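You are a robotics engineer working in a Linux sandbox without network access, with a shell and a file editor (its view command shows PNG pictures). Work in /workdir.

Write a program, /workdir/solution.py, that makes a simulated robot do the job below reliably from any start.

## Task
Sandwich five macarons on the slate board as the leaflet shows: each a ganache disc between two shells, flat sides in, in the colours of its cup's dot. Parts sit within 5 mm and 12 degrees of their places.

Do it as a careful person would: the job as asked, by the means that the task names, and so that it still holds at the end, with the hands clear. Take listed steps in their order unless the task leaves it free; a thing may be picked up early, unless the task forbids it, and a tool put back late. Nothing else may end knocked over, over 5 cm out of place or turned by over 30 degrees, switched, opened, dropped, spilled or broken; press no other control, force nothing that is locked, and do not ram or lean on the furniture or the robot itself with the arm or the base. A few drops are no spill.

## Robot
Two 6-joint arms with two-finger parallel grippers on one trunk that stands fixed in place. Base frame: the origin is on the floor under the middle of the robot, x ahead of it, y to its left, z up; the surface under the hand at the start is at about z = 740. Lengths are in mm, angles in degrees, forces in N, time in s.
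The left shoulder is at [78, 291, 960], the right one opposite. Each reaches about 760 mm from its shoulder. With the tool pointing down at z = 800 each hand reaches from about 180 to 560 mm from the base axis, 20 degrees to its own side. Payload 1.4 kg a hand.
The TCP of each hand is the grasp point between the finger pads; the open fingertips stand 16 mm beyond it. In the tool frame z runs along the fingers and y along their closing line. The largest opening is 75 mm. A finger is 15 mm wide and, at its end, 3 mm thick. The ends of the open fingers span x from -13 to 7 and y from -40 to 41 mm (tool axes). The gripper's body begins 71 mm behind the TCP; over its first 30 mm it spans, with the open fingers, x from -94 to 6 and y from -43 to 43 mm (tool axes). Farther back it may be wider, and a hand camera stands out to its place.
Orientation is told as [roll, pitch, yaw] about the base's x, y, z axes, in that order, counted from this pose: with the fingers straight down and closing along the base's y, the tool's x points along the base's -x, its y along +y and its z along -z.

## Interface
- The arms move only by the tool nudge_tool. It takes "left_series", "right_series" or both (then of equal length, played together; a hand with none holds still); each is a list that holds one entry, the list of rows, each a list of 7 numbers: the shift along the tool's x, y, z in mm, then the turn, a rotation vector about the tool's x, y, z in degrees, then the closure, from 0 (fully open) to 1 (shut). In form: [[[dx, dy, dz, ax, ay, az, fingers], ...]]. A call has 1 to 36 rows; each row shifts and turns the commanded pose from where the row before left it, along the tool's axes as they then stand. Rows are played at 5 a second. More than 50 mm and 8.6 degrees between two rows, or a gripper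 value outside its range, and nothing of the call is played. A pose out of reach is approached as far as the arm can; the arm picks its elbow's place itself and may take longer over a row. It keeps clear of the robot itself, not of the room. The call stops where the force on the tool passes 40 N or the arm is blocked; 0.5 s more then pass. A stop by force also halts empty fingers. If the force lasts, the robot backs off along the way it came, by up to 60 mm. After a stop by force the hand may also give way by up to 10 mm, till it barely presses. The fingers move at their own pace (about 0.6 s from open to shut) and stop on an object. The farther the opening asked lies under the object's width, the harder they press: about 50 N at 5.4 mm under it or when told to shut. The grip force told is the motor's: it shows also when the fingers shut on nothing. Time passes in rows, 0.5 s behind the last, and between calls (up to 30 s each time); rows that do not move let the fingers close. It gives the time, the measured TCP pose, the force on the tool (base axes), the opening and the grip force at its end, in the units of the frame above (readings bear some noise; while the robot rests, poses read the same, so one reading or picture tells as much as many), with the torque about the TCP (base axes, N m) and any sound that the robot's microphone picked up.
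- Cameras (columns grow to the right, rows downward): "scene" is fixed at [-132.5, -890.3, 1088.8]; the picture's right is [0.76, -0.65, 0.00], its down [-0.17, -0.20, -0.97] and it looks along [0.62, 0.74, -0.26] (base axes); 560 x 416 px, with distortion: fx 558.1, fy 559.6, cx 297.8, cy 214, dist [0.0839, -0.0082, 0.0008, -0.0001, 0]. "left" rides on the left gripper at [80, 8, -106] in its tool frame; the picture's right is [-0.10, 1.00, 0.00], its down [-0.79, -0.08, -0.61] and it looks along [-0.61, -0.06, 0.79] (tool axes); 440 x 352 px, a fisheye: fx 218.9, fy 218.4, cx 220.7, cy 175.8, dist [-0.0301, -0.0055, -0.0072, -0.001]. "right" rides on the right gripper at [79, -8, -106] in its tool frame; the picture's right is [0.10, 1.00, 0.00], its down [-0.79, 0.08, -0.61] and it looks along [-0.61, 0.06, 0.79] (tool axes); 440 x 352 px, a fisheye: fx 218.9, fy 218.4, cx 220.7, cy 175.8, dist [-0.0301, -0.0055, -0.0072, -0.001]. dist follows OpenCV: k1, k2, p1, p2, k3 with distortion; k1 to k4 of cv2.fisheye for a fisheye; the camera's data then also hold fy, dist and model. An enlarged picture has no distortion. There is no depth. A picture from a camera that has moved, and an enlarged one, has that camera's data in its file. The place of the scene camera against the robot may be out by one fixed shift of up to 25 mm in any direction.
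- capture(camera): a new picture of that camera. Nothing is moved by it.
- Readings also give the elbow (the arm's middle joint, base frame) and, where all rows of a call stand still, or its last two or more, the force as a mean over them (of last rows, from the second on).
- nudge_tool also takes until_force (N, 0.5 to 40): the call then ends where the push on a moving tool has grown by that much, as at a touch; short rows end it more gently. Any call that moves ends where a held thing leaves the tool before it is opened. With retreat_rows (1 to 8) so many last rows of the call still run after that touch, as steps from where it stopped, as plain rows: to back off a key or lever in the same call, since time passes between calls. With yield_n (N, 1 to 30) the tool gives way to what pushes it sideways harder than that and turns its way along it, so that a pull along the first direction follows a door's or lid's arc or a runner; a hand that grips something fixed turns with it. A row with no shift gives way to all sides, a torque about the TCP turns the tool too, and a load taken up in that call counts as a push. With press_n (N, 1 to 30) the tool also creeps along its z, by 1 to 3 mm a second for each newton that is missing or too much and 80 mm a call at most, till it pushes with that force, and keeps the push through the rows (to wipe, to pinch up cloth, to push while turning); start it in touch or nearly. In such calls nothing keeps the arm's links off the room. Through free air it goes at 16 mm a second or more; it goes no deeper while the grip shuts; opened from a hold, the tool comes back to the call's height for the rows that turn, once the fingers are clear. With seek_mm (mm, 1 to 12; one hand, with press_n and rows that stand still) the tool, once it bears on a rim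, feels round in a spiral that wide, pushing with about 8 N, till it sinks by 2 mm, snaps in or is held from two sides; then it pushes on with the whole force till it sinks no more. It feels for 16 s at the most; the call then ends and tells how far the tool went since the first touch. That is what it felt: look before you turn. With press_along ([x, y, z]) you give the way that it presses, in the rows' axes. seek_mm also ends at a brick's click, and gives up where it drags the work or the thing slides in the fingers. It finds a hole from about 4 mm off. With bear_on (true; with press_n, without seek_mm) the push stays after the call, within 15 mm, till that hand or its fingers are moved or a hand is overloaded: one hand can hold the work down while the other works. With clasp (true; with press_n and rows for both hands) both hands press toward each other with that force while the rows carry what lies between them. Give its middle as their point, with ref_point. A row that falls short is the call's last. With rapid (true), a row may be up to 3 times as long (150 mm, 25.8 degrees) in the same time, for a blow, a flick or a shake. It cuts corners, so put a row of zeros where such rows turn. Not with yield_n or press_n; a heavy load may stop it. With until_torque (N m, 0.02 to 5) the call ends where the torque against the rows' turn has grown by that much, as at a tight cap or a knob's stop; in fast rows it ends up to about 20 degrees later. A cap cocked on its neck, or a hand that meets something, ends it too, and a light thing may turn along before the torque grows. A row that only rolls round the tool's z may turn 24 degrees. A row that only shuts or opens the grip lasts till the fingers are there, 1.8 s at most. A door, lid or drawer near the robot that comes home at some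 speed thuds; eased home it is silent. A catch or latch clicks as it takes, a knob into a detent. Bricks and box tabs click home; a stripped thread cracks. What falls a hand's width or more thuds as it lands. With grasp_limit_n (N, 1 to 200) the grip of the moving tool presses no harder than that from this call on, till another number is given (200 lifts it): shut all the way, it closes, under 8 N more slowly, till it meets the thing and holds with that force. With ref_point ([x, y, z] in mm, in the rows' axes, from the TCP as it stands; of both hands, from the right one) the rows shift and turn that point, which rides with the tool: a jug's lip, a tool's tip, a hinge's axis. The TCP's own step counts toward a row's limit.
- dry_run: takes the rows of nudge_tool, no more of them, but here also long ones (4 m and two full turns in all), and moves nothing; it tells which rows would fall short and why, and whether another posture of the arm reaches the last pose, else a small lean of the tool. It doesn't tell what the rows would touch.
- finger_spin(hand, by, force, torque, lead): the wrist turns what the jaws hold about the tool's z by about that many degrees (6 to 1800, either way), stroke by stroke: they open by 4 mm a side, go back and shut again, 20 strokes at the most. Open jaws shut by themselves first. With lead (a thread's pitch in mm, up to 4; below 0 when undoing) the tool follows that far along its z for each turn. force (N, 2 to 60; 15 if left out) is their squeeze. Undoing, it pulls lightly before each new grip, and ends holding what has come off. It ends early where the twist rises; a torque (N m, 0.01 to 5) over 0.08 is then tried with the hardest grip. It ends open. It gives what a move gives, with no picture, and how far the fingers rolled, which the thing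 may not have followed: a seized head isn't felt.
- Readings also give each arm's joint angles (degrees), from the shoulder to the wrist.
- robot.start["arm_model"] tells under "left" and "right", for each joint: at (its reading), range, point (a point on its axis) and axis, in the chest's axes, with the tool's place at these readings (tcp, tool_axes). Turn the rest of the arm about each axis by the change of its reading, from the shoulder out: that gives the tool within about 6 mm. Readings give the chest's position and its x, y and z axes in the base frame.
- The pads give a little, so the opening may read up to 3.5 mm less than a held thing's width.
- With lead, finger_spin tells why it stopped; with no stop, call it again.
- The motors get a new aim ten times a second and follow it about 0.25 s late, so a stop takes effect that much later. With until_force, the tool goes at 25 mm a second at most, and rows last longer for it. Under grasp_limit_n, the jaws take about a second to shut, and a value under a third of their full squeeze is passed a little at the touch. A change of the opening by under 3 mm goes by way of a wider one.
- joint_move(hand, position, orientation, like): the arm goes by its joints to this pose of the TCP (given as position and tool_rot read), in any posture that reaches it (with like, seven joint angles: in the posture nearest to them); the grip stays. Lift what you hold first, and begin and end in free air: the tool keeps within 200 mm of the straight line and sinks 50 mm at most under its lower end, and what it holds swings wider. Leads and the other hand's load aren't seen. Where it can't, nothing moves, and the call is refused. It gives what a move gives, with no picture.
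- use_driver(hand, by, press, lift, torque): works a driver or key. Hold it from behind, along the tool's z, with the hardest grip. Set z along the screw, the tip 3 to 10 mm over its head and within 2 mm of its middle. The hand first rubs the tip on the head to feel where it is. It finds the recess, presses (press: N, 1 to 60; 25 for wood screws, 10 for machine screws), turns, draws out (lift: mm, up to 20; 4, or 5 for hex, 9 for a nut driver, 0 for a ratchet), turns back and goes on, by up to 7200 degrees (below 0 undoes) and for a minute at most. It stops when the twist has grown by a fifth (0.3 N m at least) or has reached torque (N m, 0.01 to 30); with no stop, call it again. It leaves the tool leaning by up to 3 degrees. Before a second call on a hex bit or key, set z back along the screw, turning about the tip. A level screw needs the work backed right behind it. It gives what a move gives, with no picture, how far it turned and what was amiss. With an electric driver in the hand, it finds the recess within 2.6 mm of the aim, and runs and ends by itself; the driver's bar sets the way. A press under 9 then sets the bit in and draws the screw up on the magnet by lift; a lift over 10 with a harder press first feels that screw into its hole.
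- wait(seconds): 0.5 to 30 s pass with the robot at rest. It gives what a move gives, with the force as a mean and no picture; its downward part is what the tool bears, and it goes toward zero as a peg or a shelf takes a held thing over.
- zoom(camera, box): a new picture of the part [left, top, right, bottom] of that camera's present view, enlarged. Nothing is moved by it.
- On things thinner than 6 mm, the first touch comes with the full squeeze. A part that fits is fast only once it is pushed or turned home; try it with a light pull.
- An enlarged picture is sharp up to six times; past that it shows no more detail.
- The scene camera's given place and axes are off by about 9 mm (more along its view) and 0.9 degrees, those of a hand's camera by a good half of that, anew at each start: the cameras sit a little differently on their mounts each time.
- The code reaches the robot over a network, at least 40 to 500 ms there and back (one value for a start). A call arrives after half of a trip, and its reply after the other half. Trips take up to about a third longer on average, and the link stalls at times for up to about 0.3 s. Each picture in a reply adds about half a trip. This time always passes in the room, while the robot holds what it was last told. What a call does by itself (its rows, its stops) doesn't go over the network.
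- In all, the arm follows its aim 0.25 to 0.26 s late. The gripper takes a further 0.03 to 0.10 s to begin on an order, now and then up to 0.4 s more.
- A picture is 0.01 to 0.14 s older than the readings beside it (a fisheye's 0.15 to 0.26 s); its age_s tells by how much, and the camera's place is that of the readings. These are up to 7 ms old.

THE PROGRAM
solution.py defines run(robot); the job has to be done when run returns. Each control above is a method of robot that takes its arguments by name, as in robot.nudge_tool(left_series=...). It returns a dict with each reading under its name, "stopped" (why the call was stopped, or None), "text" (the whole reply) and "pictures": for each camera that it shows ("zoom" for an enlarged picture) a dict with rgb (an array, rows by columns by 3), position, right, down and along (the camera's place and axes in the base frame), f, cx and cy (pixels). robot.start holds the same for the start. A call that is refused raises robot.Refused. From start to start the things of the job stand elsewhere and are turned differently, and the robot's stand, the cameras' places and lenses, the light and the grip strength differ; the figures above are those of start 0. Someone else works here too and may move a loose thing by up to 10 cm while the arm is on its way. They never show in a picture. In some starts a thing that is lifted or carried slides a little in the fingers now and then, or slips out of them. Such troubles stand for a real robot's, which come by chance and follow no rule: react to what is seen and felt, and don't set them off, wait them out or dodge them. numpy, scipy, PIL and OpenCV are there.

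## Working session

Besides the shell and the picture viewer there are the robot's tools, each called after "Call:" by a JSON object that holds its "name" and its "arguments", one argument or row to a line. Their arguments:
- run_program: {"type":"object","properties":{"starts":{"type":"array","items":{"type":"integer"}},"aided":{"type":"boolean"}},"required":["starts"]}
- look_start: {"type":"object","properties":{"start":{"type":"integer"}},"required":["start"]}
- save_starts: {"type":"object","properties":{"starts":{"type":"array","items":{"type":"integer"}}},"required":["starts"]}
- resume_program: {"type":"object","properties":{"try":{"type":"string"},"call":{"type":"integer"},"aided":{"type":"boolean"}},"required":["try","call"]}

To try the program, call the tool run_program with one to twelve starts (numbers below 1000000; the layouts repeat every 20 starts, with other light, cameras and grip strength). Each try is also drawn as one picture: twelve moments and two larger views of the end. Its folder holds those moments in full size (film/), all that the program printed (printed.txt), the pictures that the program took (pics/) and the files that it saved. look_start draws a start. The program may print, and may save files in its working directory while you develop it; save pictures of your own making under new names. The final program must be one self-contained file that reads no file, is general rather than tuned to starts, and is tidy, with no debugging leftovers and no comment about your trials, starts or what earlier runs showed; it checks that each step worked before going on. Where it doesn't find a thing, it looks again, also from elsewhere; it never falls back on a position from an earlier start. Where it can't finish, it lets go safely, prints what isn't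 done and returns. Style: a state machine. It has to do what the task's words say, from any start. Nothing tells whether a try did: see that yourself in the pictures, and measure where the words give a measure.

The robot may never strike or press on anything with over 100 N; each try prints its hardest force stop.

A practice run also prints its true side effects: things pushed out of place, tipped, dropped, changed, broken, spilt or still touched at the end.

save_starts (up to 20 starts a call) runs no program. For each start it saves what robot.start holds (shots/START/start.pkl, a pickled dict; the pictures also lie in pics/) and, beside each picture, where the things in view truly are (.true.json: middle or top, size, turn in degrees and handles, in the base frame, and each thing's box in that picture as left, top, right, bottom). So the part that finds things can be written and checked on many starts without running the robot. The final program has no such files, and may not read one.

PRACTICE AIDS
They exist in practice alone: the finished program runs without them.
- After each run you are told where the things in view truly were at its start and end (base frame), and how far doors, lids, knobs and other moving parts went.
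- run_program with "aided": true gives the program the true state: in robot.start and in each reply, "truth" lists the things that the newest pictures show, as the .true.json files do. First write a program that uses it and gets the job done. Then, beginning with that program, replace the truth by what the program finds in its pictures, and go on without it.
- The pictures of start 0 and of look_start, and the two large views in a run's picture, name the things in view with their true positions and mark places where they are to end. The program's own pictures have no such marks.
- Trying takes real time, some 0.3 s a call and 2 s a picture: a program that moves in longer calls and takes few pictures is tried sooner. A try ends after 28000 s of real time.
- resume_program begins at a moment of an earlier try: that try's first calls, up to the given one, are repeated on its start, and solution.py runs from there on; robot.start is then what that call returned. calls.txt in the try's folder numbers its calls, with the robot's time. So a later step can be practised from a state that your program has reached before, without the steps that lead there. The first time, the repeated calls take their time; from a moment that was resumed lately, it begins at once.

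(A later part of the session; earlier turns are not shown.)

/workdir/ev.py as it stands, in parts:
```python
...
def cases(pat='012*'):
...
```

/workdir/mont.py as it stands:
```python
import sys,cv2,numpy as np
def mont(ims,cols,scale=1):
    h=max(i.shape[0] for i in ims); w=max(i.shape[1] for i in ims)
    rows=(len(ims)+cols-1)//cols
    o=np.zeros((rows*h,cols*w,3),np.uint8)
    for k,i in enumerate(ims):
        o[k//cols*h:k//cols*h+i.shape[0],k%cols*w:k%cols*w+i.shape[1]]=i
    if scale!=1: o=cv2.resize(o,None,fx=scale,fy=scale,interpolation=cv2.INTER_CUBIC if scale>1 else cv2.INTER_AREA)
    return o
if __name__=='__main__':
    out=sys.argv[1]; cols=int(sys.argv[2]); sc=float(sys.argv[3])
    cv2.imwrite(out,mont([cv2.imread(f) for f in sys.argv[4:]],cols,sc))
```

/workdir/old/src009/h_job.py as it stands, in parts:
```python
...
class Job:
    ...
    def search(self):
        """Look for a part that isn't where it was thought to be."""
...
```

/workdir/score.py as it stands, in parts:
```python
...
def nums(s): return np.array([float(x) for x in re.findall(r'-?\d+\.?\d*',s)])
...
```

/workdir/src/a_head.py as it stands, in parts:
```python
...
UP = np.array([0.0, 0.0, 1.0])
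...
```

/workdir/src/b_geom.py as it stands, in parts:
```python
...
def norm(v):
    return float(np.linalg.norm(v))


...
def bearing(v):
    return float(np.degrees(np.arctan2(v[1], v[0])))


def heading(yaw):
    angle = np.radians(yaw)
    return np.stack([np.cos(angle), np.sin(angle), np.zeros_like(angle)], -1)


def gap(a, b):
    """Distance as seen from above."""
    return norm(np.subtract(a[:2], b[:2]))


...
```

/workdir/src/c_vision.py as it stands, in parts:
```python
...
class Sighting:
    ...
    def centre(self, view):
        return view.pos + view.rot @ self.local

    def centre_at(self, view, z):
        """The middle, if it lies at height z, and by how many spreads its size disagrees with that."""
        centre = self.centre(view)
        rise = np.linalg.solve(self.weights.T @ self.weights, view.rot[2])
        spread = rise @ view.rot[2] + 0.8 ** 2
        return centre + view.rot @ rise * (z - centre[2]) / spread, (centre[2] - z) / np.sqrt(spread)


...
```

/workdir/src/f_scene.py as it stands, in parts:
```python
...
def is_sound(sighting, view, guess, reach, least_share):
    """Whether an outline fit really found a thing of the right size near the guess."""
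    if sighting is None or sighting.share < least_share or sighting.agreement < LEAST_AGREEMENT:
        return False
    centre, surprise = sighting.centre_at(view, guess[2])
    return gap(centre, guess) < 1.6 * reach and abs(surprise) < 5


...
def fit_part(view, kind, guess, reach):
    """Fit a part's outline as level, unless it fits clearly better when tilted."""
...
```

```bash
cd /workdir; cat src/c_vision.py
```

```text
# ------------------------------------------------------------------ pictures

class View:
    """A hand camera's picture, the arm's angles, and the camera's true pose as far as it is known."""

    def __init__(self, picture, q, opening):
        self.rgb = picture['rgb'].astype(np.float32)
        self.focal = np.array([picture['f'], picture.get('fy', picture['f'])])
        self.middle = np.array([picture['cx'], picture['cy']]) - 0.5
        self.fisheye = picture['dist'] if picture.get('model') == 'fisheye' else None
        self.q, self.opening = q, opening
        self.drift = np.zeros(6)
        self.pos = self.rot = None
        self.gripper = self.cover = None
        self.sightings = []

    def _stretch(self, angle):
        k, a2 = self.fisheye, np.minimum(angle ** 2, 1.7)
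        return 1 + a2 * (k[0] + a2 * (k[1] + a2 * (k[2] + a2 * k[3])))

    def pixels(self, points):
        local = (np.asarray(points, float) - self.pos) @ self.rot
        if self.fisheye is None:
            flat = local[..., :2] / np.maximum(local[..., 2:], 0.05 * np.linalg.norm(local, axis=-1, keepdims=True))
            return flat * self.focal + self.middle
        radius = np.maximum(np.linalg.norm(local[..., :2], axis=-1, keepdims=True), 1e-9)
        angle = np.arctan2(radius, local[..., 2:])
        return local[..., :2] / radius * angle * self._stretch(angle) * self.focal + self.middle

    def rays(self, pixels):
        flat = (np.asarray(pixels, float) - self.middle) / self.focal
        radius = np.maximum(np.linalg.norm(flat, axis=-1, keepdims=True), 1e-9)
        angle = np.arctan(radius)
        if self.fisheye is not None:
            for _ in range(8):
                angle = radius / self._stretch(angle)
        return np.concatenate([flat / radius * np.sin(angle), np.cos(angle)], -1) @ self.rot.T

    def on_plane(self, pixels, z):
        rays = self.rays(pixels)
        return self.pos + rays * (z - self.pos[2]) / np.minimum(rays[..., 2:], -0.02)

    def colours(self, pixels):
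        grid = np.asarray(pixels, np.float32).reshape(-1, pixels.shape[-2], 2)
        return cv2.remap(self.rgb, grid, None, cv2.INTER_LINEAR).reshape(pixels.shape[:-1] + (3,))

    def pixels_per_mm(self, point):
        return self.focal[0] / norm(point - self.pos)

    def _fill(self, points, level, margin):
        hull = cv2.convexHull(np.round(self.pixels(points)).astype(np.int32))
        cv2.fillConvexPoly(self.cover, hull, level)
        cv2.polylines(self.cover, [hull], True, level, max(1, int(2 * margin * self.pixels_per_mm(points.mean(0)))))

    def level(self, centre):
        """Of two things that overlap in the picture, the one with the higher level hides the other."""
        return float(centre[2] - 0.01 * gap(centre, self.pos))

    def block_out(self, things=()):
        """Note what the gripper and these (kind, centre) things hide."""
        self.cover = np.zeros(self.rgb.shape[:2], np.float32)
        for kind, centre in sorted(things, key=lambda thing: self.level(thing[1])):
            self._fill(SHAPES[kind] + centre, self.level(centre), 1.0)
        for corners in self.gripper:
            self._fill(corners, 1e4, 1.0)
        if self.fisheye is not None:
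            rows, columns = np.indices(self.cover.shape)
            self.cover[np.hypot(columns - self.middle[0], rows - self.middle[1]) > 0.97 * self.focal[0]] = 1e4

    def shows(self, pixels, level=1e3):
        """Which pixels lie in the picture with nothing of a higher level in front."""
        size = np.array(self.cover.shape[::-1])
        index = np.clip(np.round(pixels), 0, size - 1).astype(int)
        inside = ((pixels > 1) & (pixels < size - 2)).all(-1)
        return inside & (self.cover[index[..., 1], index[..., 0]] < level + 0.2)

    def ring(self, centre, radius, count=24):
        """Pixels of a level circle."""
        angles = np.linspace(0, 2 * np.pi, count, endpoint=False)
        return self.pixels(centre + radius * np.c_[np.cos(angles), np.sin(angles), np.zeros(count)])

    def colour_around(self, centre, radius, level=1e3):
        """Median colour on a level circle, or None where too little of it shows."""
        pixels = self.ring(centre, radius)
        seen = self.shows(pixels, level)
        return np.median(self.colours(pixels)[seen], 0) if seen.mean() > 0.3 else None


def chroma(rgb):
    return (rgb + 4) / np.sum(rgb + 4, axis=-1, keepdims=True)


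def unlikeness(rgb, name):
    """How far a colour lies from a named one, whatever the exposure; under 1 is a fair match."""
    gains = np.geomspace(0.5, 1.9, 30)
    shades = np.minimum(np.outer(gains, COLOURS[name]), 255)
    return float(np.min(np.linalg.norm(chroma(shades) - chroma(rgb), axis=1) / 0.05
                        + np.abs(np.log(shades.sum(1) / (rgb.sum() + 1))) / 0.3 + np.log(gains) ** 2 / 0.6))


def name_each(colours, names):
    """Give every list of colour readings its own name, so that they fit best together."""
    names = list(names)
    _, picks = linear_sum_assignment([[np.mean([unlikeness(rgb, name) for rgb in readings]) for name in names]
                                      for readings in colours])
    return [names[i] for i in picks]


def akin(rgb, other):
    """Whether two colours may be the same one under another exposure."""
    a, b = chroma(rgb) - 1 / 3, chroma(other) - 1 / 3
    return norm(a - b) < 0.03 + 0.65 * max(norm(a), norm(b))


@dataclass
class Blob:
    """A round patch: a disc of any kind, a cup's dot or a cup's rim."""
    sort: str
    centre: np.ndarray
    width: float
    colour: np.ndarray
    flaw: float


def find_blobs(view, slack=0.15):
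    """The round patches in a picture whose sizes are right within this share."""
    smooth = cv2.GaussianBlur(view.rgb, (0, 0), 0.7)
    hue, saturation, value = cv2.split(cv2.cvtColor(smooth / 255, cv2.COLOR_RGB2HSV))
    masks = [((hue - low) % 360 < high - low) & (saturation > least) & (value > 0.1)
             for (low, high), leasts in HUE_BANDS for least in leasts]
    masks += [(smooth.min(2) > level) & (saturation < 0.3) for level in WHITE_LEVELS]
    blobs = [_as_blob(view, contour, slack) for mask in masks
             for contour in cv2.findContours(mask.astype(np.uint8), cv2.RETR_LIST, cv2.CHAIN_APPROX_NONE)[0]]
    kept = []
    for blob in sorted(filter(None, blobs), key=lambda b: b.flaw):
        if all(gap(blob.centre, other.centre) > 0.5 * other.width for other in kept):
            kept.append(blob)
    return kept


def _as_blob(view, contour, slack):
    area = -cv2.contourArea(contour, True)      # holes run the other way round
    if area < 40 or area < 0.88 * cv2.contourArea(cv2.convexHull(contour)):
        return None
    pixels, z = contour[:, 0].astype(float), USUAL_Z['disc']
    points = view.on_plane(pixels, z)
    centre = points.mean(0)
    slope = gap(centre, view.pos) / (view.pos[2] - z)
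    if slope > 3 or view.shows(pixels, view.level(centre + 4 * UP)).mean() < 0.85:
        return None
    along = heading(bearing(centre - view.pos))
    frame = np.array([along, np.cross(UP, along)])
    local = (points - centre) @ frame.T
    length, width = np.ptp(local, axis=0) + 0.7 / view.pixels_per_mm(centre)
    fill = cv2.contourArea(local.astype(np.float32)) / (np.pi / 4 * np.prod(np.ptp(local, axis=0)) + 1e-6)
    if not (15 < width < 70 and 0.88 < fill < 1.12 and 1 - slack < length / width < 1 + slack + 0.22 * slope):
        return None
    centre = centre + (local.max(0) + local.min(0)) / 2 @ frame
    core, colour, ground = (view.colour_around(centre, share * width) for share in (0.08, 0.4, 0.62))
    sort = None if core is None or colour is None or ground is None else _sort_of(core, colour, ground, width)
    if sort is None or abs(np.log(width / DIAMETER[sort])) > slack + 0.04:
        return None
    centre = view.on_plane(view.pixels(centre), USUAL_Z[sort])
    return Blob(sort, centre, width, colour, abs(fill - 1) + abs(np.log(width / DIAMETER[sort])))


def _sort_of(core, colour, ground, width):
    white = colour.min() > 0.8 * colour.max()
    stands_out = ground.sum() < 0.88 * colour.sum()
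    if white and core.sum() < 0.55 * colour.sum() and width > 33:
        return 'rim'
    if norm(np.log((core + 20) / (colour + 20))) < 0.3 and width > 29:
        return 'disc' if stands_out or colour.min() < 0.9 * colour.max() else None
    return 'dot' if stands_out else None


@dataclass
class Sighting:
    """A thing's middle as measured in one picture: in the camera's frame, with its weights."""
    local: np.ndarray
    weights: np.ndarray
    share: float = 1.0          # of the whole outline, the part that fitted
    agreement: float = 1.0      # of the visible outline, the part that fitted
    colour: np.ndarray = None
    tilt: float = 0.0
    mark: object = None         # what was seen,
    spot: np.ndarray = None     # and which point of it (x and y in its own frame, z as it is)

    def centre(self, view):
        return view.pos + view.rot @ self.local

    def centre_at(self, view, z):
        """The middle, if it lies at height z, and by how many spreads its size disagrees with that."""
        centre = self.centre(view)
        rise = np.linalg.solve(self.weights.T @ self.weights, view.rot[2])
        spread = rise @ view.rot[2] + 0.8 ** 2
        return centre + view.rot @ rise * (z - centre[2]) / spread, (centre[2] - z) / np.sqrt(spread)


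def rough_sighting(view, blob, mark):
    """A blob as a sighting of a mark; its size tells its distance."""
    ray = blob.centre - view.pos
    sight, distance = ray / norm(ray), norm(view.on_plane(view.pixels(blob.centre), USUAL_Z['disc']) - view.pos)
    along = np.outer(sight, sight)
    weights = (np.eye(3) - along) / (1 + 1 / view.pixels_per_mm(blob.centre)) + along / (0.05 * distance)
    return Sighting(sight * distance * DIAMETER[blob.sort] / blob.width @ view.rot, weights @ view.rot,
                    mark=mark, spot=USUAL_Z[blob.sort] * UP)


def outline(view, shape, centre, count=56):
    """Points spaced round a shape as it is seen: their offsets from its middle, pixels and outward normals."""
    pixels = view.pixels(shape + centre)
    hull = cv2.convexHull(pixels.astype(np.float32), returnPoints=False)[:, 0]
    hull = np.r_[hull, hull[0]]
    run = np.r_[0, np.cumsum(np.linalg.norm(np.diff(pixels[hull], axis=0), axis=1))]
    stops = np.linspace(0, run[-1], count, endpoint=False)
    offsets = np.array([np.interp(stops, run, column) for column in shape[hull].T]).T
    pixels = view.pixels(offsets + centre)
    tangents = np.roll(pixels, -1, 0) - np.roll(pixels, 1, 0)
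    normals = tangents[:, ::-1] * [1, -1] / (np.linalg.norm(tangents, axis=1, keepdims=True) + 1e-9)
    return offsets, pixels, normals * np.sign(np.sum(normals * (pixels - pixels.mean(0))))


def find_edges(view, pixels, normals, reach, colour, kind):
    """Where along each normal the thing ends (in pixels), whether that is clear, and whether its hue runs on.

    A coloured part ends where its hue ends, so that shade and shadow don't count.  Without a colour,
    or where the hue runs on into the part below, the steepest fall into the dark is taken."""
    steps = np.arange(-reach - 2, reach + 2.01, 0.5)
    strip = view.colours(pixels[:, None] + normals[:, None] * steps[:, None])
    change = np.pad(strip[:, 2:] - strip[:, :-2], ((0, 0), (1, 1), (0, 0)))
    index, rows = np.arange(len(steps)), np.arange(len(pixels))
    strength, runs_on = -change.sum(2) / np.sqrt(3), np.zeros(len(pixels), bool)
    end = np.argmax(strength / (strip.sum(2) + 10) ** 2, 1) - 1.5
    if colour is not None:
        hue_end = np.argmin(np.cumsum(_foreignness(strip, colour, kind) - 0.5, 1), 1) + 0.5
        runs_on = hue_end > len(steps) - 2
        end = np.where(runs_on, end, hue_end)
        strength = np.where(runs_on[:, None], strength, np.linalg.norm(change, axis=2))
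    peak = np.argmax(strength * (np.abs(index - end[:, None]) <= 3), 1)
    top = strength[rows, peak]
    weights = np.maximum(strength - 0.5 * top[:, None], 0) * (np.abs(index - peak[:, None]) <= 3)
    clear = (top > np.where(runs_on, 8, 4)) & (peak > 2) & (peak < len(steps) - 3)
    return (weights * steps).sum(1) / np.maximum(weights.sum(1), 1e-6), clear, runs_on


def _foreignness(strip, colour, kind):
    """0 where a colour may be the part's own, lit or shaded; 1 where it is not.  Strips run outward."""
    own, tints = chroma(colour) - 0.333, chroma(strip) - 0.333
    light = strip.sum(2)
    ratio = light / np.clip(light[:, :4].mean(1, keepdims=True), 0.75 * colour.sum(), 1.6 * colour.sum())
    if kind == 'ganache' and colour.min() > (0.72 if colour.mean() > 90 else 0.8) * colour.max():
        darkest = 0.8 if colour.min() < 245 else 0.95
        return np.clip(np.maximum(np.linalg.norm(tints - own, axis=2) / 0.07, 0.5 + (darkest - ratio) / 0.3), 0, 1)
    darkest = 0.68 if kind == 'lower' else 0.0
    along = tints @ own / norm(own)
    across = np.linalg.norm(tints - along[..., None] * own / norm(own), axis=2)
    paler = (1 - along / norm(own)) / 0.75
    other_hue = across / (0.035 + 0.45 * np.maximum(along, 0))
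    return np.clip(np.max([paler, other_hue, (ratio - 1.15) / 0.5, 0.5 + (darkest - ratio) / 0.4], 0), 0, 1)


def fit_outline(view, kind, guess, reach=4.0, slant=0.01):
    """Fit a shape's outline to the picture's edges, from a guess at most reach mm off; it may tilt by about slant.

    On the near side an edge may be the top's brink or the bottom of the flank, whichever it is closer to."""
    centre, tilt, level = np.array(guess, float), np.zeros(3), view.level(guess)
    scale = view.pixels_per_mm(centre)
    if (centre - view.pos) @ view.rot[:, 2] < 40 or scale * DIAMETER[kind] < 11:
        return None
    colour = None
    if kind in LAYERS:
        colour = view.colour_around(centre + UP * HALF_HEIGHT[kind] * 0.8, 11, level)
        if colour is None:
            return None
    tolerance = 0.35 + (0.3 if kind in LAYERS else 0.1) * scale
    for span, leeway in ((reach, 0.1), (reach / 2, 0.5), (1.2, 8)):
        face, whole = (shapes[kind] @ turn(tilt).T for shapes in (FACES, SHAPES))
        offsets, pixels, normals = outline(view, face, centre)
        flank = np.subtract(*[(view.pixels(shape + centre) @ normals.T).max(0) for shape in (whole, face)])
        shifts, clear, runs_on = find_edges(view, pixels + normals * flank[:, None] / 2, normals,
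                                            max(2.5, span * scale) + flank.max() / 2, colour, kind)
        shifts += flank / 2
        seen = np.all([view.shows(pixels + normals * step[:, None], level)
                       for step in (0 * flank - 2, flank / 2, flank + 2)], 0)
        use = seen & clear & ~(runs_on & (span == reach))
        if use.sum() < 12:
            return None
        nudged = [offsets + axis for axis in np.eye(3)] + [offsets @ turn(axis).T for axis in np.eye(3)[:2]]
        jac = ((view.pixels(np.array(nudged) + centre) - pixels) * normals).sum(2).T
        step = np.zeros(5)
        for width in tolerance * np.array([8, 4, 3, 2, 1.5, 1, 1, 1]):
            edges = shifts - flank * (shifts - jac @ step > flank / 2)
            weights = use / (1 + ((edges - jac @ step) / width) ** 2) ** 2
            weights /= 1 + (flank / width / 2) ** 2 * (width > tolerance)
            normal = jac.T @ (jac * weights[:, None])
            prior = np.diag(width / np.array([8, 8, leeway, slant, slant])) ** 2
            step = np.linalg.solve(normal + prior, jac.T @ (weights * edges))
        centre, tilt = centre + step[:3], tilt + [*step[3:], 0]
    fitted = use & (np.abs(edges - jac @ step) < 2 * tolerance)
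    distance = norm(centre - view.pos)
    sight = (centre - view.pos) / distance
    size_error = (0.12 + 0.25 / scale) / (DIAMETER[kind] / 2)
    spread = (np.linalg.inv((normal + prior * [0, 0, 0, 1, 1]) / (1.5 * tolerance) ** 2 + np.eye(5) / 50 ** 2)[:3, :3]
              + np.eye(3) * (0.1 + 0.2 / scale) ** 2 + np.outer(sight, sight) * (size_error * distance) ** 2)
    weights = np.linalg.cholesky(np.linalg.inv(spread)).T @ view.rot
    agreement = fitted.sum() / max(np.sum(fitted | seen & ~runs_on), 1)
    return Sighting((centre - view.pos) @ view.rot, weights, fitted.mean(), agreement, colour, norm(tilt))


def flatness(view, centre, colour):
    """Up to 1 for a shell that lies flat side up, down to -1 for one dome up; 0 where the view doesn't tell.

    The flat side's brink is ruffled, so the far edge is rough; a dome hides that brink and looks smooth."""
    scale, steepness = view.pixels_per_mm(centre), (view.pos - centre)[2] / norm(view.pos - centre)
    angles = np.linspace(-70, 70, 141)
    outward = heading(bearing(centre - view.pos) + angles)
    brink = centre + 4.5 * UP + 20 * outward
    pixels = view.pixels(brink)
    normals = view.pixels(brink + outward) - pixels
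    stretch = np.linalg.norm(normals, axis=1)
    normals /= stretch[:, None]
    shifts, clear, runs_on = find_edges(view, pixels, normals, 2.5 * scale, colour, 'upper')
    clear &= ~runs_on & view.shows(pixels + 2 * normals, view.level(centre))
    if clear.mean() < 0.7 or not 0.45 < steepness < 0.95:
        return 0.0
    radii = (shifts / stretch)[clear]
    ruffle = radii - np.polyval(np.polyfit(angles[clear], radii, 4), angles[clear])
    ruffle = np.convolve(ruffle, np.ones(5) / 5, 'valid')
    roughness = np.percentile(np.abs(ruffle), 70) + 1e-3
    grain = 0.02 + 0.06 / (scale * steepness)
    ruffled = np.hypot(grain, 0.17)
    verdict = np.log(roughness ** 2 / (grain * ruffled)) / np.log(ruffled / grain)
    return float(np.clip(verdict, -1, 1) * np.clip(scale - 0.7, 0, 1))


def find_fingertips(views, mount_pos, mount_rot):
    """The fingertips' middle in the camera's frame, from close-ups of the open fingers on a light ground."""
    step = 0.2
    xs, ys = np.arange(-22, 32, step), np.arange(-62, 62, step)
    plane = np.stack(np.broadcast_arrays(xs[:, None], ys, FINGERTIP[2]), -1)
    local = (plane - mount_pos) @ mount_rot
    light = np.max([view.colours(view.pixels(view.pos + local @ view.rot.T)).mean(2) for view in views], 0)
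    finger, ground = np.percentile(light[:20], 8), np.median(light)
    if ground < 1.8 * finger:
        return None
    dark = cv2.morphologyEx((light < (finger + ground) / 2).astype(np.uint8), cv2.MORPH_OPEN, np.ones((5, 5)))
    labels = cv2.connectedComponents(dark)[1]
    corners = []
    for side in (-1, 1):
        rooted = labels[0][(labels[0] > 0) & (side * ys > 15)]
        if not len(rooted):
            return None
        mask = labels == np.bincount(rooted).argmax()
        apex = np.nonzero(mask.any(1))[0].max()
        rows = mask[max(apex - int(7 / step), 0):max(apex - int(2 / step), 1)]
        if rows.sum(1).max() * step > 14:
            return None
        corners.append([xs[apex], side * (np.median([np.min(side * ys[row]) for row in rows]) - step / 2)])
    (x_a, y_a), (x_b, y_b) = corners
    scale = views[0].opening / (y_b - y_a)
    if abs(x_a - x_b) > 2.5 or not 0.85 < scale < 1.15:
        return None
    return scale * (np.array([[(x_a + x_b) / 2, (y_a + y_b) / 2, FINGERTIP[2]]]) - mount_pos) @ mount_rot
```

```bash
cd /workdir; for r in runs/015_*; do grep -B12 "== TURN_BACK" $r/log.txt | grep -E "pic|TURN|below" | sed "s#^#${r:9} #" | cut -c1-140; done; cat pics.py; cat > t42.py <<'EOF'
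# 'below' and 'check' and 'rests' errors vs truth, per colour
from lib import *
import re,collections
from score import nums
D=collections.defaultdict(list)
for run in sys.argv[1:]:
    st=None
    for l in open(f'runs/{run}/log.txt'):
        if l.startswith('=='): st=l.split()
        elif l.startswith(('  below','  check','  rests')) and 'TRUE' in l and 'array' in l:
            a=re.search(r'\[(.*?)\]',l); t=re.search(r'array\(\[(.*?)\]',l)
            e=nums(a.group(1)); t=nums(t.group(1))
            if len(e)==3 and norm(t[:2])<15 and norm(e[:2])<15:
                D[l.split()[0],st[3],st[2] if st[3]=='ganache' or l.startswith('  below') and st[3]=='upper' else ''].append(np.r_[e-t,norm(t[:2])])
for k in sorted(D):
    d=np.array(D[k]); r=np.linalg.norm(d[:,:2],axis=1); print(k,len(d),'err mean',d[:,:3].mean(0),'rms %.2f max %.1f'%(np.sqrt((r**2).mean()),r.max()),'true off rms %.2f max %.1f'%(np.sqrt((d[:,3]**2).mean()),d[:,3].max()))
EOF
python3 t42.py $(ls runs | grep '^015_')
```

```text
start14  pic 485 zoom right
start14   below [2.1 5.  0. ] ('TRUE', (array([ 2.6,  5. , -0.4]), 0))
start14 == TURN_BACK blue upper shell
start28  pic 352 zoom right
start28   below [4.8 1.8 0.3] ('TRUE', (array([ 5.2,  1.6, -0.4]), 0))
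start28 == TURN_BACK purple upper shell
start33  pic 326 zoom left
start33   below [-2.4  5.1  0.4] ('TRUE', (array([ 1.1, -0.8, -0.4]), 0))
start33 == TURN_BACK brown upper shell
start9  pic 610 zoom right
start9   below [-4.6  0.1  0.5] ('TRUE', (array([-0.8,  0.2, -0.4]), 0))
start9 == TURN_BACK brown upper shell
from lib import *
def picno(run,state,pat):
    st=None; o=[]
    for l in open(f'runs/{run}/log.txt'):
        if l.startswith('=='): st=l.split()
        elif l.startswith(' pic') and st[1]==state and pat in ' '.join(st[2:]): o.append(int(l.split()[1]))
    return o
def image(R,n): return list(R[n][2]['pictures'].values())[0]['rgb']
if __name__=='__main__':
    ims=[]; C={}
    for a in sys.argv[1:]:
        run,state,pat,i=a.split(':'); run=run.replace('_','_start'); R=C.setdefault(run,None) or records(run); C[run]=R
        n=picno(run,state,pat)[int(i)]; im=image(R,n)[...,::-1].copy(); print(a,n,im.shape)
        im=cv2.resize(im,(440,352),interpolation=cv2.INTER_AREA); cv2.putText(im,f'{a} {n}',(3,14),0,.45,(0,255,255),1); ims.append(im)
    while len(ims)%3: ims.append(0*ims[0])
    cv2.imwrite('v/a.png',np.vstack([np.hstack(ims[i:i+3]) for i in range(0,len(ims),3)]))
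('below', 'ganache', 'caramel') 12 err mean [0.4 0.2 0.3] rms 0.95 max 1.5 true off rms 1.47 max 2.2
('below', 'ganache', 'chocolate') 12 err mean [0.9 0.4 0.3] rms 1.63 max 2.6 true off rms 2.04 max 3.4
('below', 'ganache', 'mango') 12 err mean [0.6 0.3 0.4] rms 1.23 max 2.0 true off rms 1.05 max 1.8
('below', 'ganache', 'raspberry') 12 err mean [1.  0.3 0.5] rms 1.50 max 2.5 true off rms 1.09 max 1.8
('below', 'ganache', 'vanilla') 12 err mean [0.9 0.6 0.4] rms 1.37 max 2.0 true off rms 1.26 max 2.4
('below', 'upper', 'blue') 15 err mean [ 0.5 -0.   0.1] rms 1.11 max 1.9 true off rms 2.22 max 5.6
('below', 'upper', 'brown') 15 err mean [-3.2  0.4  0.9] rms 4.13 max 6.9 true off rms 1.15 max 2.2
('below', 'upper', 'green') 12 err mean [ 0.8 -0.1  0.2] rms 1.27 max 2.3 true off rms 1.89 max 4.2
('below', 'upper', 'purple') 13 err mean [-0.2 -0.2  0.5] rms 0.92 max 1.7 true off rms 2.49 max 5.4
('below', 'upper', 'yellow') 15 err mean [ 0.5 -0.1  0.4] rms 0.86 max 1.9 true off rms 2.03 max 5.1
('check', 'ganache', 'caramel') 14 err mean [-0.2 -0.   0.6] rms 0.79 max 1.7 true off rms 1.06 max 2.0
('check', 'ganache', 'chocolate') 12 err mean [0.6 0.3 0. ] rms 1.27 max 2.2 true off rms 1.50 max 2.8
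('check', 'ganache', 'mango') 12 err mean [0.5 0.1 0.4] rms 0.91 max 1.7 true off rms 1.24 max 2.0
('check', 'ganache', 'raspberry') 12 err mean [ 0.5 -0.  -0. ] rms 1.12 max 2.0 true off rms 1.72 max 3.0
('check', 'ganache', 'vanilla') 12 err mean [-0.2 -0.2  0.6] rms 0.81 max 1.8 true off rms 2.06 max 3.4
('check', 'lower', '') 61 err mean [0.7 0.1 0.2] rms 1.26 max 3.2 true off rms 1.52 max 3.4
('check', 'upper', '') 127 err mean [ 0.3 -0.2 -0.3] rms 1.03 max 3.4 true off rms 2.09 max 4.2
('rests', 'ganache', 'caramel') 12 err mean [0.5 0.2 0.3] rms 0.84 max 1.2 true off rms 1.19 max 2.2
('rests', 'ganache', 'chocolate') 14 err mean [ 0.8 -0.1  0.2] rms 1.38 max 3.3 true off rms 1.78 max 3.1
('rests', 'ganache', 'mango') 13 err mean [-0.1 -0.1  0.5] rms 0.88 max 1.6 true off rms 1.46 max 2.2
('rests', 'ganache', 'raspberry') 12 err mean [0.5 0.1 0.2] rms 1.12 max 2.4 true off rms 1.87 max 3.1
('rests', 'ganache', 'vanilla') 16 err mean [-1.1 -0.6  1. ] rms 1.37 max 2.2 true off rms 2.55 max 4.2
('rests', 'lower', '') 83 err mean [ 1.6 -0.1 -1.2] rms 2.32 max 4.9 true off rms 1.64 max 3.4
('rests', 'upper', '') 110 err mean [-0.3 -0.1  5.4] rms 1.49 max 5.6 true off rms 2.05 max 6.8
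```

```bash
cd /workdir; python3 pics.py 015_33:AIM:"brown upper":0 015_9:AIM:"brown upper":0 015_20:AIM:"brown upper":0 015_1:AIM:"brown upper":0 015_26:AIM:"brown upper":0 015_26:AIM:"green upper":0; grep -h -A8 "== AIM brown upper" runs/015_*/log.txt | grep below; cat ds2.py; cat ev.py
```

```text
015_33:AIM:brown upper:0 326 (440, 440, 3)
015_9:AIM:brown upper:0 589 (440, 440, 3)
015_20:AIM:brown upper:0 435 (440, 440, 3)
015_1:AIM:brown upper:0 391 (440, 440, 3)
015_26:AIM:brown upper:0 352 (440, 440, 3)
015_26:AIM:green upper:0 373 (440, 440, 3)
  below [-3.6 -0.4  0.6] ('TRUE', (array([-0.3,  0.2, -0.4]), 0))
  below [-3.9 -0.2  1.2] ('TRUE', (array([-0.9,  0.2, -0.4]), 0))
  below [-4.3 -0.2  0.4] ('TRUE', (array([ 1.2, -0.8, -0.4]), 0))
  below [-3.7 -0.2  0.9] ('TRUE', (array([-0. ,  0.3, -0.4]), 0))
  below [-4.  -0.3  0.9] ('TRUE', (array([-0.2, -0.4, -0.4]), 0))
  below [-4.3 -0.4  1.1] ('TRUE', (array([ 0.4,  0.1, -0.4]), 0))
  below [-3.8 -2.   0.7] ('TRUE', (array([ 0.4, -1.2, -0.4]), 0))
  below [-1.7 -0.4 -0.2] ('TRUE', (array([-0.8,  0.3, -0.4]), 0))
  below [ 0.7 -1.8 -0.1] ('TRUE', (array([-0.3, -2. , -0.4]), 0))
  below [-2.4  5.1  0.4] ('TRUE', (array([ 1.1, -0.8, -0.4]), 0))
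  below [-1.1  3.2  0.6] ('TRUE', (array([ 1.1, -0.8, -0.4]), 0))
  below [-3.7 -0.2  1. ] ('TRUE', (array([-0.3,  0.2, -0.4]), 0))
  below [-4.6  0.1  0.5] ('TRUE', (array([-0.8,  0.2, -0.4]), 0))
  below [-1.6 -0.5  0.2] ('TRUE', (array([-0.8,  0.2, -0.4]), 0))
  below [-4.   0.6  0.4] ('TRUE', (array([2.2, 0.2, 0.6]), 0))
# dataset from an aided run: survey replayed, then every picture with the truth mapped into my frame
from lib import *
import lib
class Replay:
    class Refused(Exception): pass
    def __init__(s,R): s.R=R; s.start=R[0][2]; s.n=0
    def __getattr__(s,name):
        def call(**kw):
            s.n+=1; assert s.R[s.n][0]==name,(s.n,name,s.R[s.n][0]); return s.R[s.n][2]
        return call
def things_of(T,known):
    for t in T:
        if t['size'][0]<50:
            k='ganache' if 'ganache' in t['name'] else 'lower' if t['tilt']>90 else 'upper'
            c=np.array(t['centre'],float); c[2]+={759:.4,760:-.3,778:-.3,768:.3,769:-.3}.get(c[2],0)
            known[k,t['name'].split()[0]]=(c,min(t['tilt'],180-t['tilt']))
        elif 'slate' in t['name']: known['board']=Mark(at_height(t['centre'],0),t['yaw'])
    B=known['board']
    return [(*k,*v) for k,v in known.items() if k!='board']+[(s,s,on_mark(B,board_spot(s,o)+[0,13.5,0]),0) for s in('rim','dot') for o in CUP_OFFSETS]
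for run in sys.argv[1:]:
    R=records(run); rob=Replay(R); job=Job(rob)
    while job.survey() is State.SURVEY: pass
    known={}
    for r in R[:rob.n+1]:
        if r[2].get('truth'):
            try: T=things_of(r[2]['truth'],known)
            except KeyError: pass
    P=[(c,p.centre) for k,n,c,_ in T for p in job.scene.known_parts() if p.name==n and gap(c,p.centre)<60]
    M=overlay(P,6)[0]; out=[]; st=None; n0=rob.n
    for l in open(f'runs/{run}/log.txt'):
        if l.startswith('=='): st=l.split()
        if not l.startswith(' pic') or (n:=int(l.split()[1]))<=n0: continue
        h=getattr(job,l.split()[3]); h._note(next(R[i][2] for i in range(n,0,-1) if R[i][0]=='nudge_tool')); rob.n=n-1
        v=h.look(l.split()[2]=='zoom'); T=[(k,nm,on_mark(M,c),t) for k,nm,c,t in things_of(R[n][2]['truth'],known)]
        for reach in(7,4):
            v.block_out([(k,c) for k,_,c,_ in T if k in LAYERS]); res=[]
            for k,nm,c,t in T:
                if c[2]<751 or k not in LAYERS:
                    s=fit_outline(v,k,c,reach)
                    if is_sound(s,v,c,reach,.5): res.append((s.centre_at(v,c[2])[0]-c,v.pixels_per_mm(c)**2))
            if res: T=[(k,nm,c+np.average([r[0] for r in res],0,[r[1] for r in res])*[1,1,0],t) for k,nm,c,t in T]
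        out.append(dict(n=n,run=run,state=st[1],target=tuple(st[2:4]),side=h.side,pose=h.pose(),T=T,refs=len(res),v=dict(v.__dict__,rgb=v.rgb.astype(np.uint8),sightings=[],cover=None)))
    pickle.dump(out,open(f'ds/{run}.pkl','wb')); print(run,len(out))
from lib import *
import glob,os
def load(pat='012*'):
    for f in sorted(glob.glob(f'/workdir/ds/{pat}.pkl')):
        last=None
        for o in pickle.load(open(f,'rb')):
            v=View.__new__(View); v.__dict__.update(o['v']); o['view']=v
            if last is not None and o['state'] in('APPROACH','SEEK_PART') and any(norm(v.pos-p)<6 for p in last): continue
            last=(last or [])+[v.pos]; v.rgb=v.rgb.astype(np.float32); yield o
def crop(v,c,size=120,r=32):
    p=v.pixels(c); s=size/2/(r*v.pixels_per_mm(c))
    M=np.array([[-s,0,size/2+s*p[0]],[0,-s,size/2+s*p[1]]])
    return cv2.warpAffine(v.rgb[...,::-1].astype(np.uint8),M,(size,size),flags=cv2.INTER_CUBIC),lambda q:q@M[:,:2].T+M[:,2]
def label(im,t,y=10): cv2.putText(im,t,(2,y),0,.36,(255,255,255),2); cv2.putText(im,t,(2,y),0,.36,(0,0,0),1)
def sheet(ims,cols=10,name='v/a.png'):
    while len(ims)%cols: ims.append(0*ims[0])
    cv2.imwrite(name,np.vstack([np.hstack(ims[i:i+cols]) for i in range(0,len(ims),cols)]))
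def cases(pat='012*'):
    for o in load(pat):
        v=o['view']; tip=o['pose'][0]
        if v.fisheye is not None or o['refs']<2 and o['run'].endswith('15'): continue
        v.block_out([(k,c) for k,_,c,_ in o['T'] if k in LAYERS])
        for k,n,c,t in o['T']:
            if k not in LAYERS or v.shows(v.ring(c,20),v.level(c)).mean()<.6 or gap(c,tip)>85: continue
            held=o['state'] in('AIM','SET_DOWN') and norm(c-tip)<11 and o['target'][0]==n
            if not held and any(gap(c,d)<15 and 3<d[2]-c[2]<22 and kk in LAYERS for kk,_,d,_ in o['T']): continue
            yield o,v,k,n,c,t,('held' if held and o['state']=='AIM' else 'rest' if held else 'tray' if c[2]<752 else 'stack')
if __name__=='__main__':
    rng=np.random.default_rng(0); S={}; ims=[]
    for o,v,k,n,c,t,w in cases(sys.argv[2] if len(sys.argv)>2 else '012*'):
        g=c+np.r_[rng.normal(0,1.3,2),0]; s=fit_outline(v,k,g,5); s=s if k!='lower' or w!='stack' or s and s.agreement>.85 else fit_outline(v,k,g,5,6); el=np.degrees(np.arctan2(v.pos[2]-c[2],gap(v.pos,c)))
        why='none' if s is None else ('' if s.share>.33 and s.agreement>.65 else 'agr') if w in('held','rest') else 'agr' if s.agreement<LEAST_AGREEMENT else 'snd' if not is_sound(s,v,g,5,.45) else 'col' if not looks_like(s.colour,n) else ''
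        key=(w,k if k!='ganache' else n,'' if el>28 else 'graze','tilted' if t>3 else ''); e=None
        if not why:
            f=heading(bearing(c-v.pos)); e=s.centre_at(v,c[2])[0]-c; e=np.array([e@f,e@np.cross(UP,f),s.centre(v)[2]-c[2]])
        S.setdefault(key,[]).append((why,e))
        if (why or norm(e[:2])>2.5) and sys.argv[1:] and any(a in ' '.join(key) for a in sys.argv[1].split(',')):
            im,f=crop(v,c,160)
            if s: [cv2.circle(im,tuple(int(a) for a in p),0,(255,0,255),1) for p in f(outline(v,FACES[k],s.centre(v))[1])]
            label(im,'%s:%d %s t%d e%d'%(o['run'][9:],o['n'],why or 'off%.1f'%norm(e[:2]),t,el)); label(im,'%s %s '%(w,k[0])+('%.2f %.2f z%.1f'%(s.share,s.agreement,s.centre(v)[2]-c[2]) if s else ''),155); ims.append(im)
    for key in sorted(S):
        E=np.array([e for w,e in S[key] if not w]).reshape(-1,3)
        print(' '.join(key).ljust(22),len(S[key]),dict(Counter(w for w,e in S[key] if w)),*((E.mean(0).round(1),E.std(0).round(1)) if len(E) else ()))
    if ims: print(len(ims)); sheet(ims[::len(ims)//48+1],8)
```

View /workdir/v/a.png

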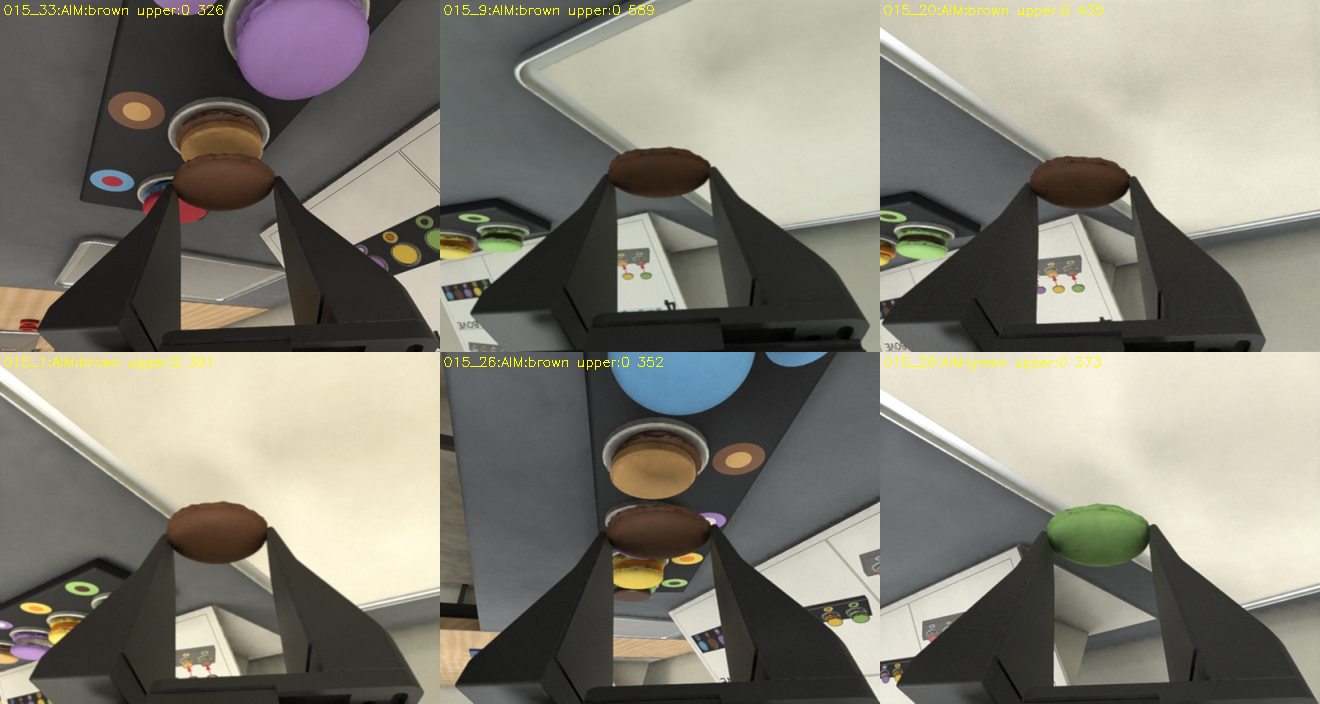

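```bash
cd /workdir; sed -i "s/held=o\['state'\] in('AIM','SET_DOWN')/held=o['state'] in('AIM','CLOSE_IN','SET_DOWN')/; s/'held' if held and o\['state'\]=='AIM'/'held' if held and o['state']!='SET_DOWN'/" ev.py
(python3 ds2.py 015_start33 015_start9 015_start20 015_start2 > /tmp/d1.txt 2>&1 &) ; time python3 ds2.py 015_start26 015_start1 015_start28 015_start23; sleep 20; cat /tmp/d1.txt; ls ds; df -h /workdir | tail -1
```

```text
015_start26 113
015_start1 117
015_start28 147
015_start23 133
015_start33 120
015_start9 195
015_start20 134
015_start2 149
009_start0.pkl
009_start13.pkl
009_start6.pkl
009_start8.pkl
012_start0.pkl
012_start13.pkl
012_start15.pkl
012_start3.pkl
012_start6.pkl
012_start8.pkl
015_start1.pkl
015_start2.pkl
015_start20.pkl
015_start23.pkl
015_start26.pkl
015_start28.pkl
015_start33.pkl
015_start9.pkl
/dev/vda        252G  6.3G   75G   8% /
real	2m31.418s
user	2m25.603s
sys	0m1.639s
```

```bash
cd /workdir; cat > t43.py <<'EOF'
from ev import *
import lib
orig=lib._foreignness
def make(dark):
    def f(strip,colour,kind):
        if kind!='ganache' or colour.min() > (0.72 if colour.mean() > 90 else 0.8) * colour.max() or not dark: return orig(strip,colour,kind)
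        light = strip.sum(2); ratio = light / np.clip(light[:, :4].mean(1, keepdims=True), 0.75 * colour.sum(), 1.6 * colour.sum())
        return np.clip(np.maximum(orig(strip,colour,kind),0.5+(dark-ratio)/0.4),0,1)
    return f
S={}; rng=np.random.default_rng(0); F={d:make(d) for d in (0,.55,.68,.78)}
for o,v,k,n,c,t,w in cases('015*'):
    if k!='ganache' or n in('vanilla',): continue
    if w=='stack' and o['state'] in('AIM','CLOSE_IN') and o['target'][1]=='upper' and gap(c,o['pose'][0])<15: w='below'+o['state'][0]
    g=c+np.r_[rng.normal(0,1.3,2),0]
    for d,f in F.items():
        lib._foreignness=f; s=fit_part(v,k,g,5)
        ok=s is not None and (s.share>.33 and s.agreement>.65 if w in('held','rest') else is_sound(s,v,g,5,.45))
        e=None
        if ok: h=heading(bearing(c-v.pos)); e=s.centre_at(v,c[2])[0]-c; e=np.array([e@h,e@np.cross(UP,h),s.centre(v)[2]-c[2]])
        S.setdefault((n,w),{}).setdefault(d,[]).append(e)
for key in sorted(S):
    out=[]
    for d,L in S[key].items():
        E=np.array([e for e in L if e is not None]).reshape(-1,3); out.append('%3d %5.1f±%.1f z%4.1f'%(len(L)-len(E),*((E[:,0].mean(),E[:,0].std(),E[:,2].mean()) if len(E) else (0,0,0))))
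    print(' '.join(key).ljust(18),str(len(L)).rjust(4),' | '.join(out))
EOF
time python3 t43.py
```

```text
caramel belowA       11   0  -3.7±2.3 z 4.7 |   0  -0.7±1.8 z 1.1 |   0  -0.5±0.6 z 1.7 |   0  -0.8±0.6 z 1.9
caramel held         18   0   0.5±0.7 z-0.8 |   0   0.5±0.7 z-0.7 |   0   0.5±0.7 z-0.9 |   1  -0.2±1.2 z-0.5
caramel rest          9   0   0.7±0.7 z-1.5 |   0   0.8±0.6 z-1.7 |   0  -0.3±1.5 z-0.6 |   0  -1.3±1.1 z 1.3
caramel stack        89   2   0.5±1.2 z 0.6 |   0  -0.0±0.8 z 1.6 |   0  -0.3±0.7 z 2.1 |   0  -0.0±1.0 z 1.6
caramel tray         25   0   0.0±0.4 z-1.0 |   0  -0.4±0.8 z 0.0 |   0  -1.0±0.7 z 1.1 |   0  -1.0±0.7 z 1.1
chocolate belowA      8   0   0.2±0.8 z-0.9 |   0   0.2±0.8 z-0.7 |   0   0.3±0.4 z-1.1 |   0  -0.1±0.6 z-0.3
chocolate held       17   0   0.8±0.9 z-1.9 |   0   0.7±0.9 z-1.8 |   0  -0.1±1.1 z-1.0 |   0  -0.4±1.1 z-0.2
chocolate rest        9   0   0.5±0.6 z-1.9 |   0   0.2±0.8 z-1.9 |   1  -0.4±0.7 z-1.2 |   0  -0.9±0.5 z-0.0
chocolate stack      58   1   0.7±1.0 z-1.0 |   0  -0.6±0.9 z 1.5 |   1  -0.6±1.0 z 1.5 |   1  -0.2±1.5 z 0.3
chocolate tray       19   0   0.1±0.4 z-1.2 |   0  -0.1±0.6 z-0.6 |   0  -0.4±0.6 z-0.1 |   0  -0.5±0.4 z 0.1
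mango belowA         11   0   0.1±0.8 z 0.6 |   0   0.1±0.8 z 0.6 |   0  -0.2±0.9 z 1.2 |   0  -0.4±0.7 z 2.1
mango belowC          1   0   0.3±0.0 z-1.2 |   0   0.3±0.0 z-1.2 |   0   0.4±0.0 z-1.2 |   0  -0.9±0.0 z-0.2
mango held           17   0   0.7±1.1 z-1.2 |   0   0.7±1.0 z-1.2 |   0   0.7±1.0 z-1.3 |   0  -0.1±1.4 z 0.1
mango rest            9   0  -0.2±0.4 z-0.3 |   0  -0.2±0.4 z-0.3 |   0  -0.4±0.4 z-0.0 |   0  -1.0±0.7 z 1.2
mango stack          74   1  -0.4±0.8 z 1.9 |   2  -0.4±0.8 z 1.9 |   0  -0.5±0.8 z 2.2 |   0  -0.0±1.0 z 1.1
mango tray           20   0  -0.1±0.4 z-0.4 |   0  -0.2±0.5 z 0.1 |   0  -0.8±0.6 z 1.3 |   0  -0.8±0.7 z 1.1
raspberry belowA     10   0   0.3±0.8 z-0.1 |   0   0.3±0.8 z-0.1 |   0   0.3±0.7 z 0.6 |   0  -0.2±0.6 z 1.6
raspberry held       16   0   0.6±1.0 z-1.1 |   0   0.6±1.0 z-1.1 |   0   0.6±1.1 z-1.2 |   0  -0.3±0.8 z-0.2
raspberry rest        8   0   1.1±0.7 z-1.8 |   0   1.1±0.7 z-1.8 |   0   0.6±0.7 z-0.9 |   0  -0.4±0.7 z 0.9
raspberry stack      26   0   0.7±0.6 z-0.1 |   0   0.2±0.9 z 0.9 |   0  -0.3±0.7 z 2.1 |   1  -0.0±0.8 z 1.7
raspberry tray       44   0   0.1±0.3 z-1.5 |   0  -0.4±0.5 z-0.2 |   0  -0.7±0.5 z 0.5 |   0  -0.6±0.7 z 0.1
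real	0m26.319s
user	0m23.551s
sys	0m2.160s
```

```bash
cd /workdir; sed -i 's/(0,.55,.68,.78)/(.6,.63,.66,.68)/' t43.py; python3 t43.py | grep -E "caramel|choc"; cat > t44.py <<'EOF'
from lib import *
import re,collections
from score import nums
D=collections.defaultdict(list); M=collections.defaultdict(list)
for run in sys.argv[1:]:
    st=None
    for l in open(f'runs/{run}/log.txt'):
        if l.startswith('=='): st=l.split(); k=0
        elif st[1]=='SET_DOWN' and l.startswith('   to'):
            M[k].append(nums(l.split('miss')[1])); k+=1
        elif l.startswith('  rests') and 'array' in l:
            a=re.findall(r'\[(.*?)\]',l); e,g,t=map(nums,a[:3])
            if norm(t)<9: D[st[3]].append(np.r_[g-t,e-t,t[2]])
for k in D:
    d=np.array(D[k]); print(k,len(d),'grip-true',d[:,:3].mean(0),d[:,:3].std(0),'sight-true',d[:,3:6].mean(0),d[:,3:6].std(0),'true z',d[:,6].mean())
for k in M: d=np.array(M[k]); print('step',k,len(d),d.mean(0),d.std(0),np.percentile(d[:,2],[1,10,90,99]))
EOF
python3 t44.py $(ls runs | grep '^015_'); cat t35.py; python3 t35.py upper $(ls runs | grep '^015_') | tail -5
```

```text
caramel belowA       11   0  -0.3±1.7 z 0.6 |   0  -0.1±0.9 z 0.6 |   0  -0.2±0.7 z 1.2 |   0  -0.5±0.6 z 1.7
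caramel held         18   0   0.5±0.7 z-0.8 |   0   0.5±0.7 z-0.9 |   0   0.6±0.7 z-0.9 |   0   0.5±0.7 z-0.9
caramel rest          9   0   0.9±0.6 z-1.9 |   0   0.3±1.1 z-1.2 |   0   0.1±1.0 z-1.3 |   0  -0.3±1.5 z-0.6
caramel stack        89   0  -0.3±0.7 z 2.2 |   0  -0.4±0.7 z 2.2 |   0  -0.3±0.7 z 2.2 |   0  -0.3±0.7 z 2.1
caramel tray         25   0  -0.7±0.8 z 0.5 |   0  -0.8±0.7 z 0.8 |   0  -0.9±0.6 z 1.0 |   0  -1.0±0.7 z 1.1
chocolate belowA      8   0   0.1±0.7 z-0.7 |   0   0.4±0.4 z-1.3 |   0   0.4±0.4 z-1.2 |   0   0.3±0.4 z-1.1
chocolate held       17   1   0.5±1.0 z-1.4 |   2   0.3±1.1 z-1.4 |   1   0.1±1.3 z-0.9 |   0  -0.1±1.1 z-1.0
chocolate rest        9   0   0.1±0.8 z-1.9 |   1  -0.0±0.9 z-2.0 |   1  -0.4±0.7 z-1.4 |   1  -0.4±0.7 z-1.2
chocolate stack      58   1  -0.5±1.0 z 1.4 |   1  -0.6±1.0 z 1.5 |   1  -0.5±1.0 z 1.4 |   1  -0.6±1.0 z 1.5
chocolate tray       19   0  -0.2±0.6 z-0.5 |   0  -0.3±0.6 z-0.3 |   0  -0.3±0.6 z-0.2 |   0  -0.4±0.6 z-0.1
lower 83 grip-true [ 0.6 -0.2 -0.3] [1.  0.6 0.8] sight-true [ 1.6 -0.1 -1.2] [1.4 0.8 1.2] true z 1.818072289156627
ganache 67 grip-true [ 0.2 -0.1  0.4] [1.5 0.6 0.9] sight-true [ 0.1 -0.1  0.5] [1.  0.5 0.4] true z -0.37014925373134316
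upper 80 grip-true [-0.  -0.1 -0.1] [1.1 0.7 0.6] sight-true [-0.5 -0.1  0.3] [1.1 0.7 0.4] true z -0.525
step 0 282 [-0.2 -0.1 -0.2] [0.8 0.7 0.9] [-2.3 -1.2  0.7  2.2]
step 1 282 [-0.  -0.1  0. ] [0.7 0.6 0.8] [-1.5 -0.8  1.   2.3]
step 2 258 [ 0.3 -0.1  0.6] [0.8 0.7 0.9] [-2.3 -0.1  1.6  2.3]
step 3 138 [ 0.5 -0.2  0.8] [0.8 0.8 1. ] [-2.8  0.1  1.6  2.2]
step 4 10 [-1.7  1.2 -2.8] [1.3 1.9 1.6] [-6.  -4.9 -1.1 -1. ]
from lib import *
import re
np.set_printoptions(precision=1)
def nums(s): return np.array([float(x) for x in re.findall(r'-?\d+\.?\d*',s)])
A={}
for run in sys.argv[2:]:
    st=None; R=records(run); first=False
    for l in open(f'runs/{run}/log.txt'):
        if l.startswith('=='):
            if l.split()[1]=='SET_DOWN': first=st[1]=='AIM'; miss=None
            st=l.split()
        elif st and st[1]=='SET_DOWN' and first and st[3]==sys.argv[1]:
            if l.startswith(' move'): F=nums(l.split('F')[1])[2]
            if l.startswith('   to'): n=nums(l); tip=n[:3]+n[5:8]; yaw,p=n[3:5]; mz=n[7]
            if l.startswith(' pic'): T=R[int(l.split()[1])][2]['truth']
            if l.startswith('  held') and 'not' not in l: miss=attitude(0,p)@nums(l)[3:6]
            if l.startswith('  rests') and 'True' in l:
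                n=nums(l); B=[t for t in T if 'slate' in t['name']][0]; M=Mark(at_height(B['centre'],0),B['yaw'])
                me=min((t for t in T if t['name'].startswith(st[2])),key=lambda t:norm(t['centre']-tip))
                pl=min((on_mark(M,np.array([o,13.5,STACK_Z[st[3]]])) for o in CUP_OFFSETS),key=lambda c:gap(c,me['centre']))
                W=turn(yaw*UP); tr=(me['centre']-pl)@W; g=n[3:6]@W
                print(run[9:].ljust(3),st[2][:5].ljust(6),'p%d F %4.1f mz %4.1f tipz %.1f'%(p,F,mz,tip[2]),'true',tr,'grip-true',g-tr,'seen-true',None if miss is None else g+miss-tr)
                if miss is not None: A.setdefault('g',[]).append(g-tr); A.setdefault('s',[]).append(g+miss-tr); A.setdefault('t',[]).append(tr)
for k,v in A.items(): print(k,np.mean(v,0),np.std(v,0))
```

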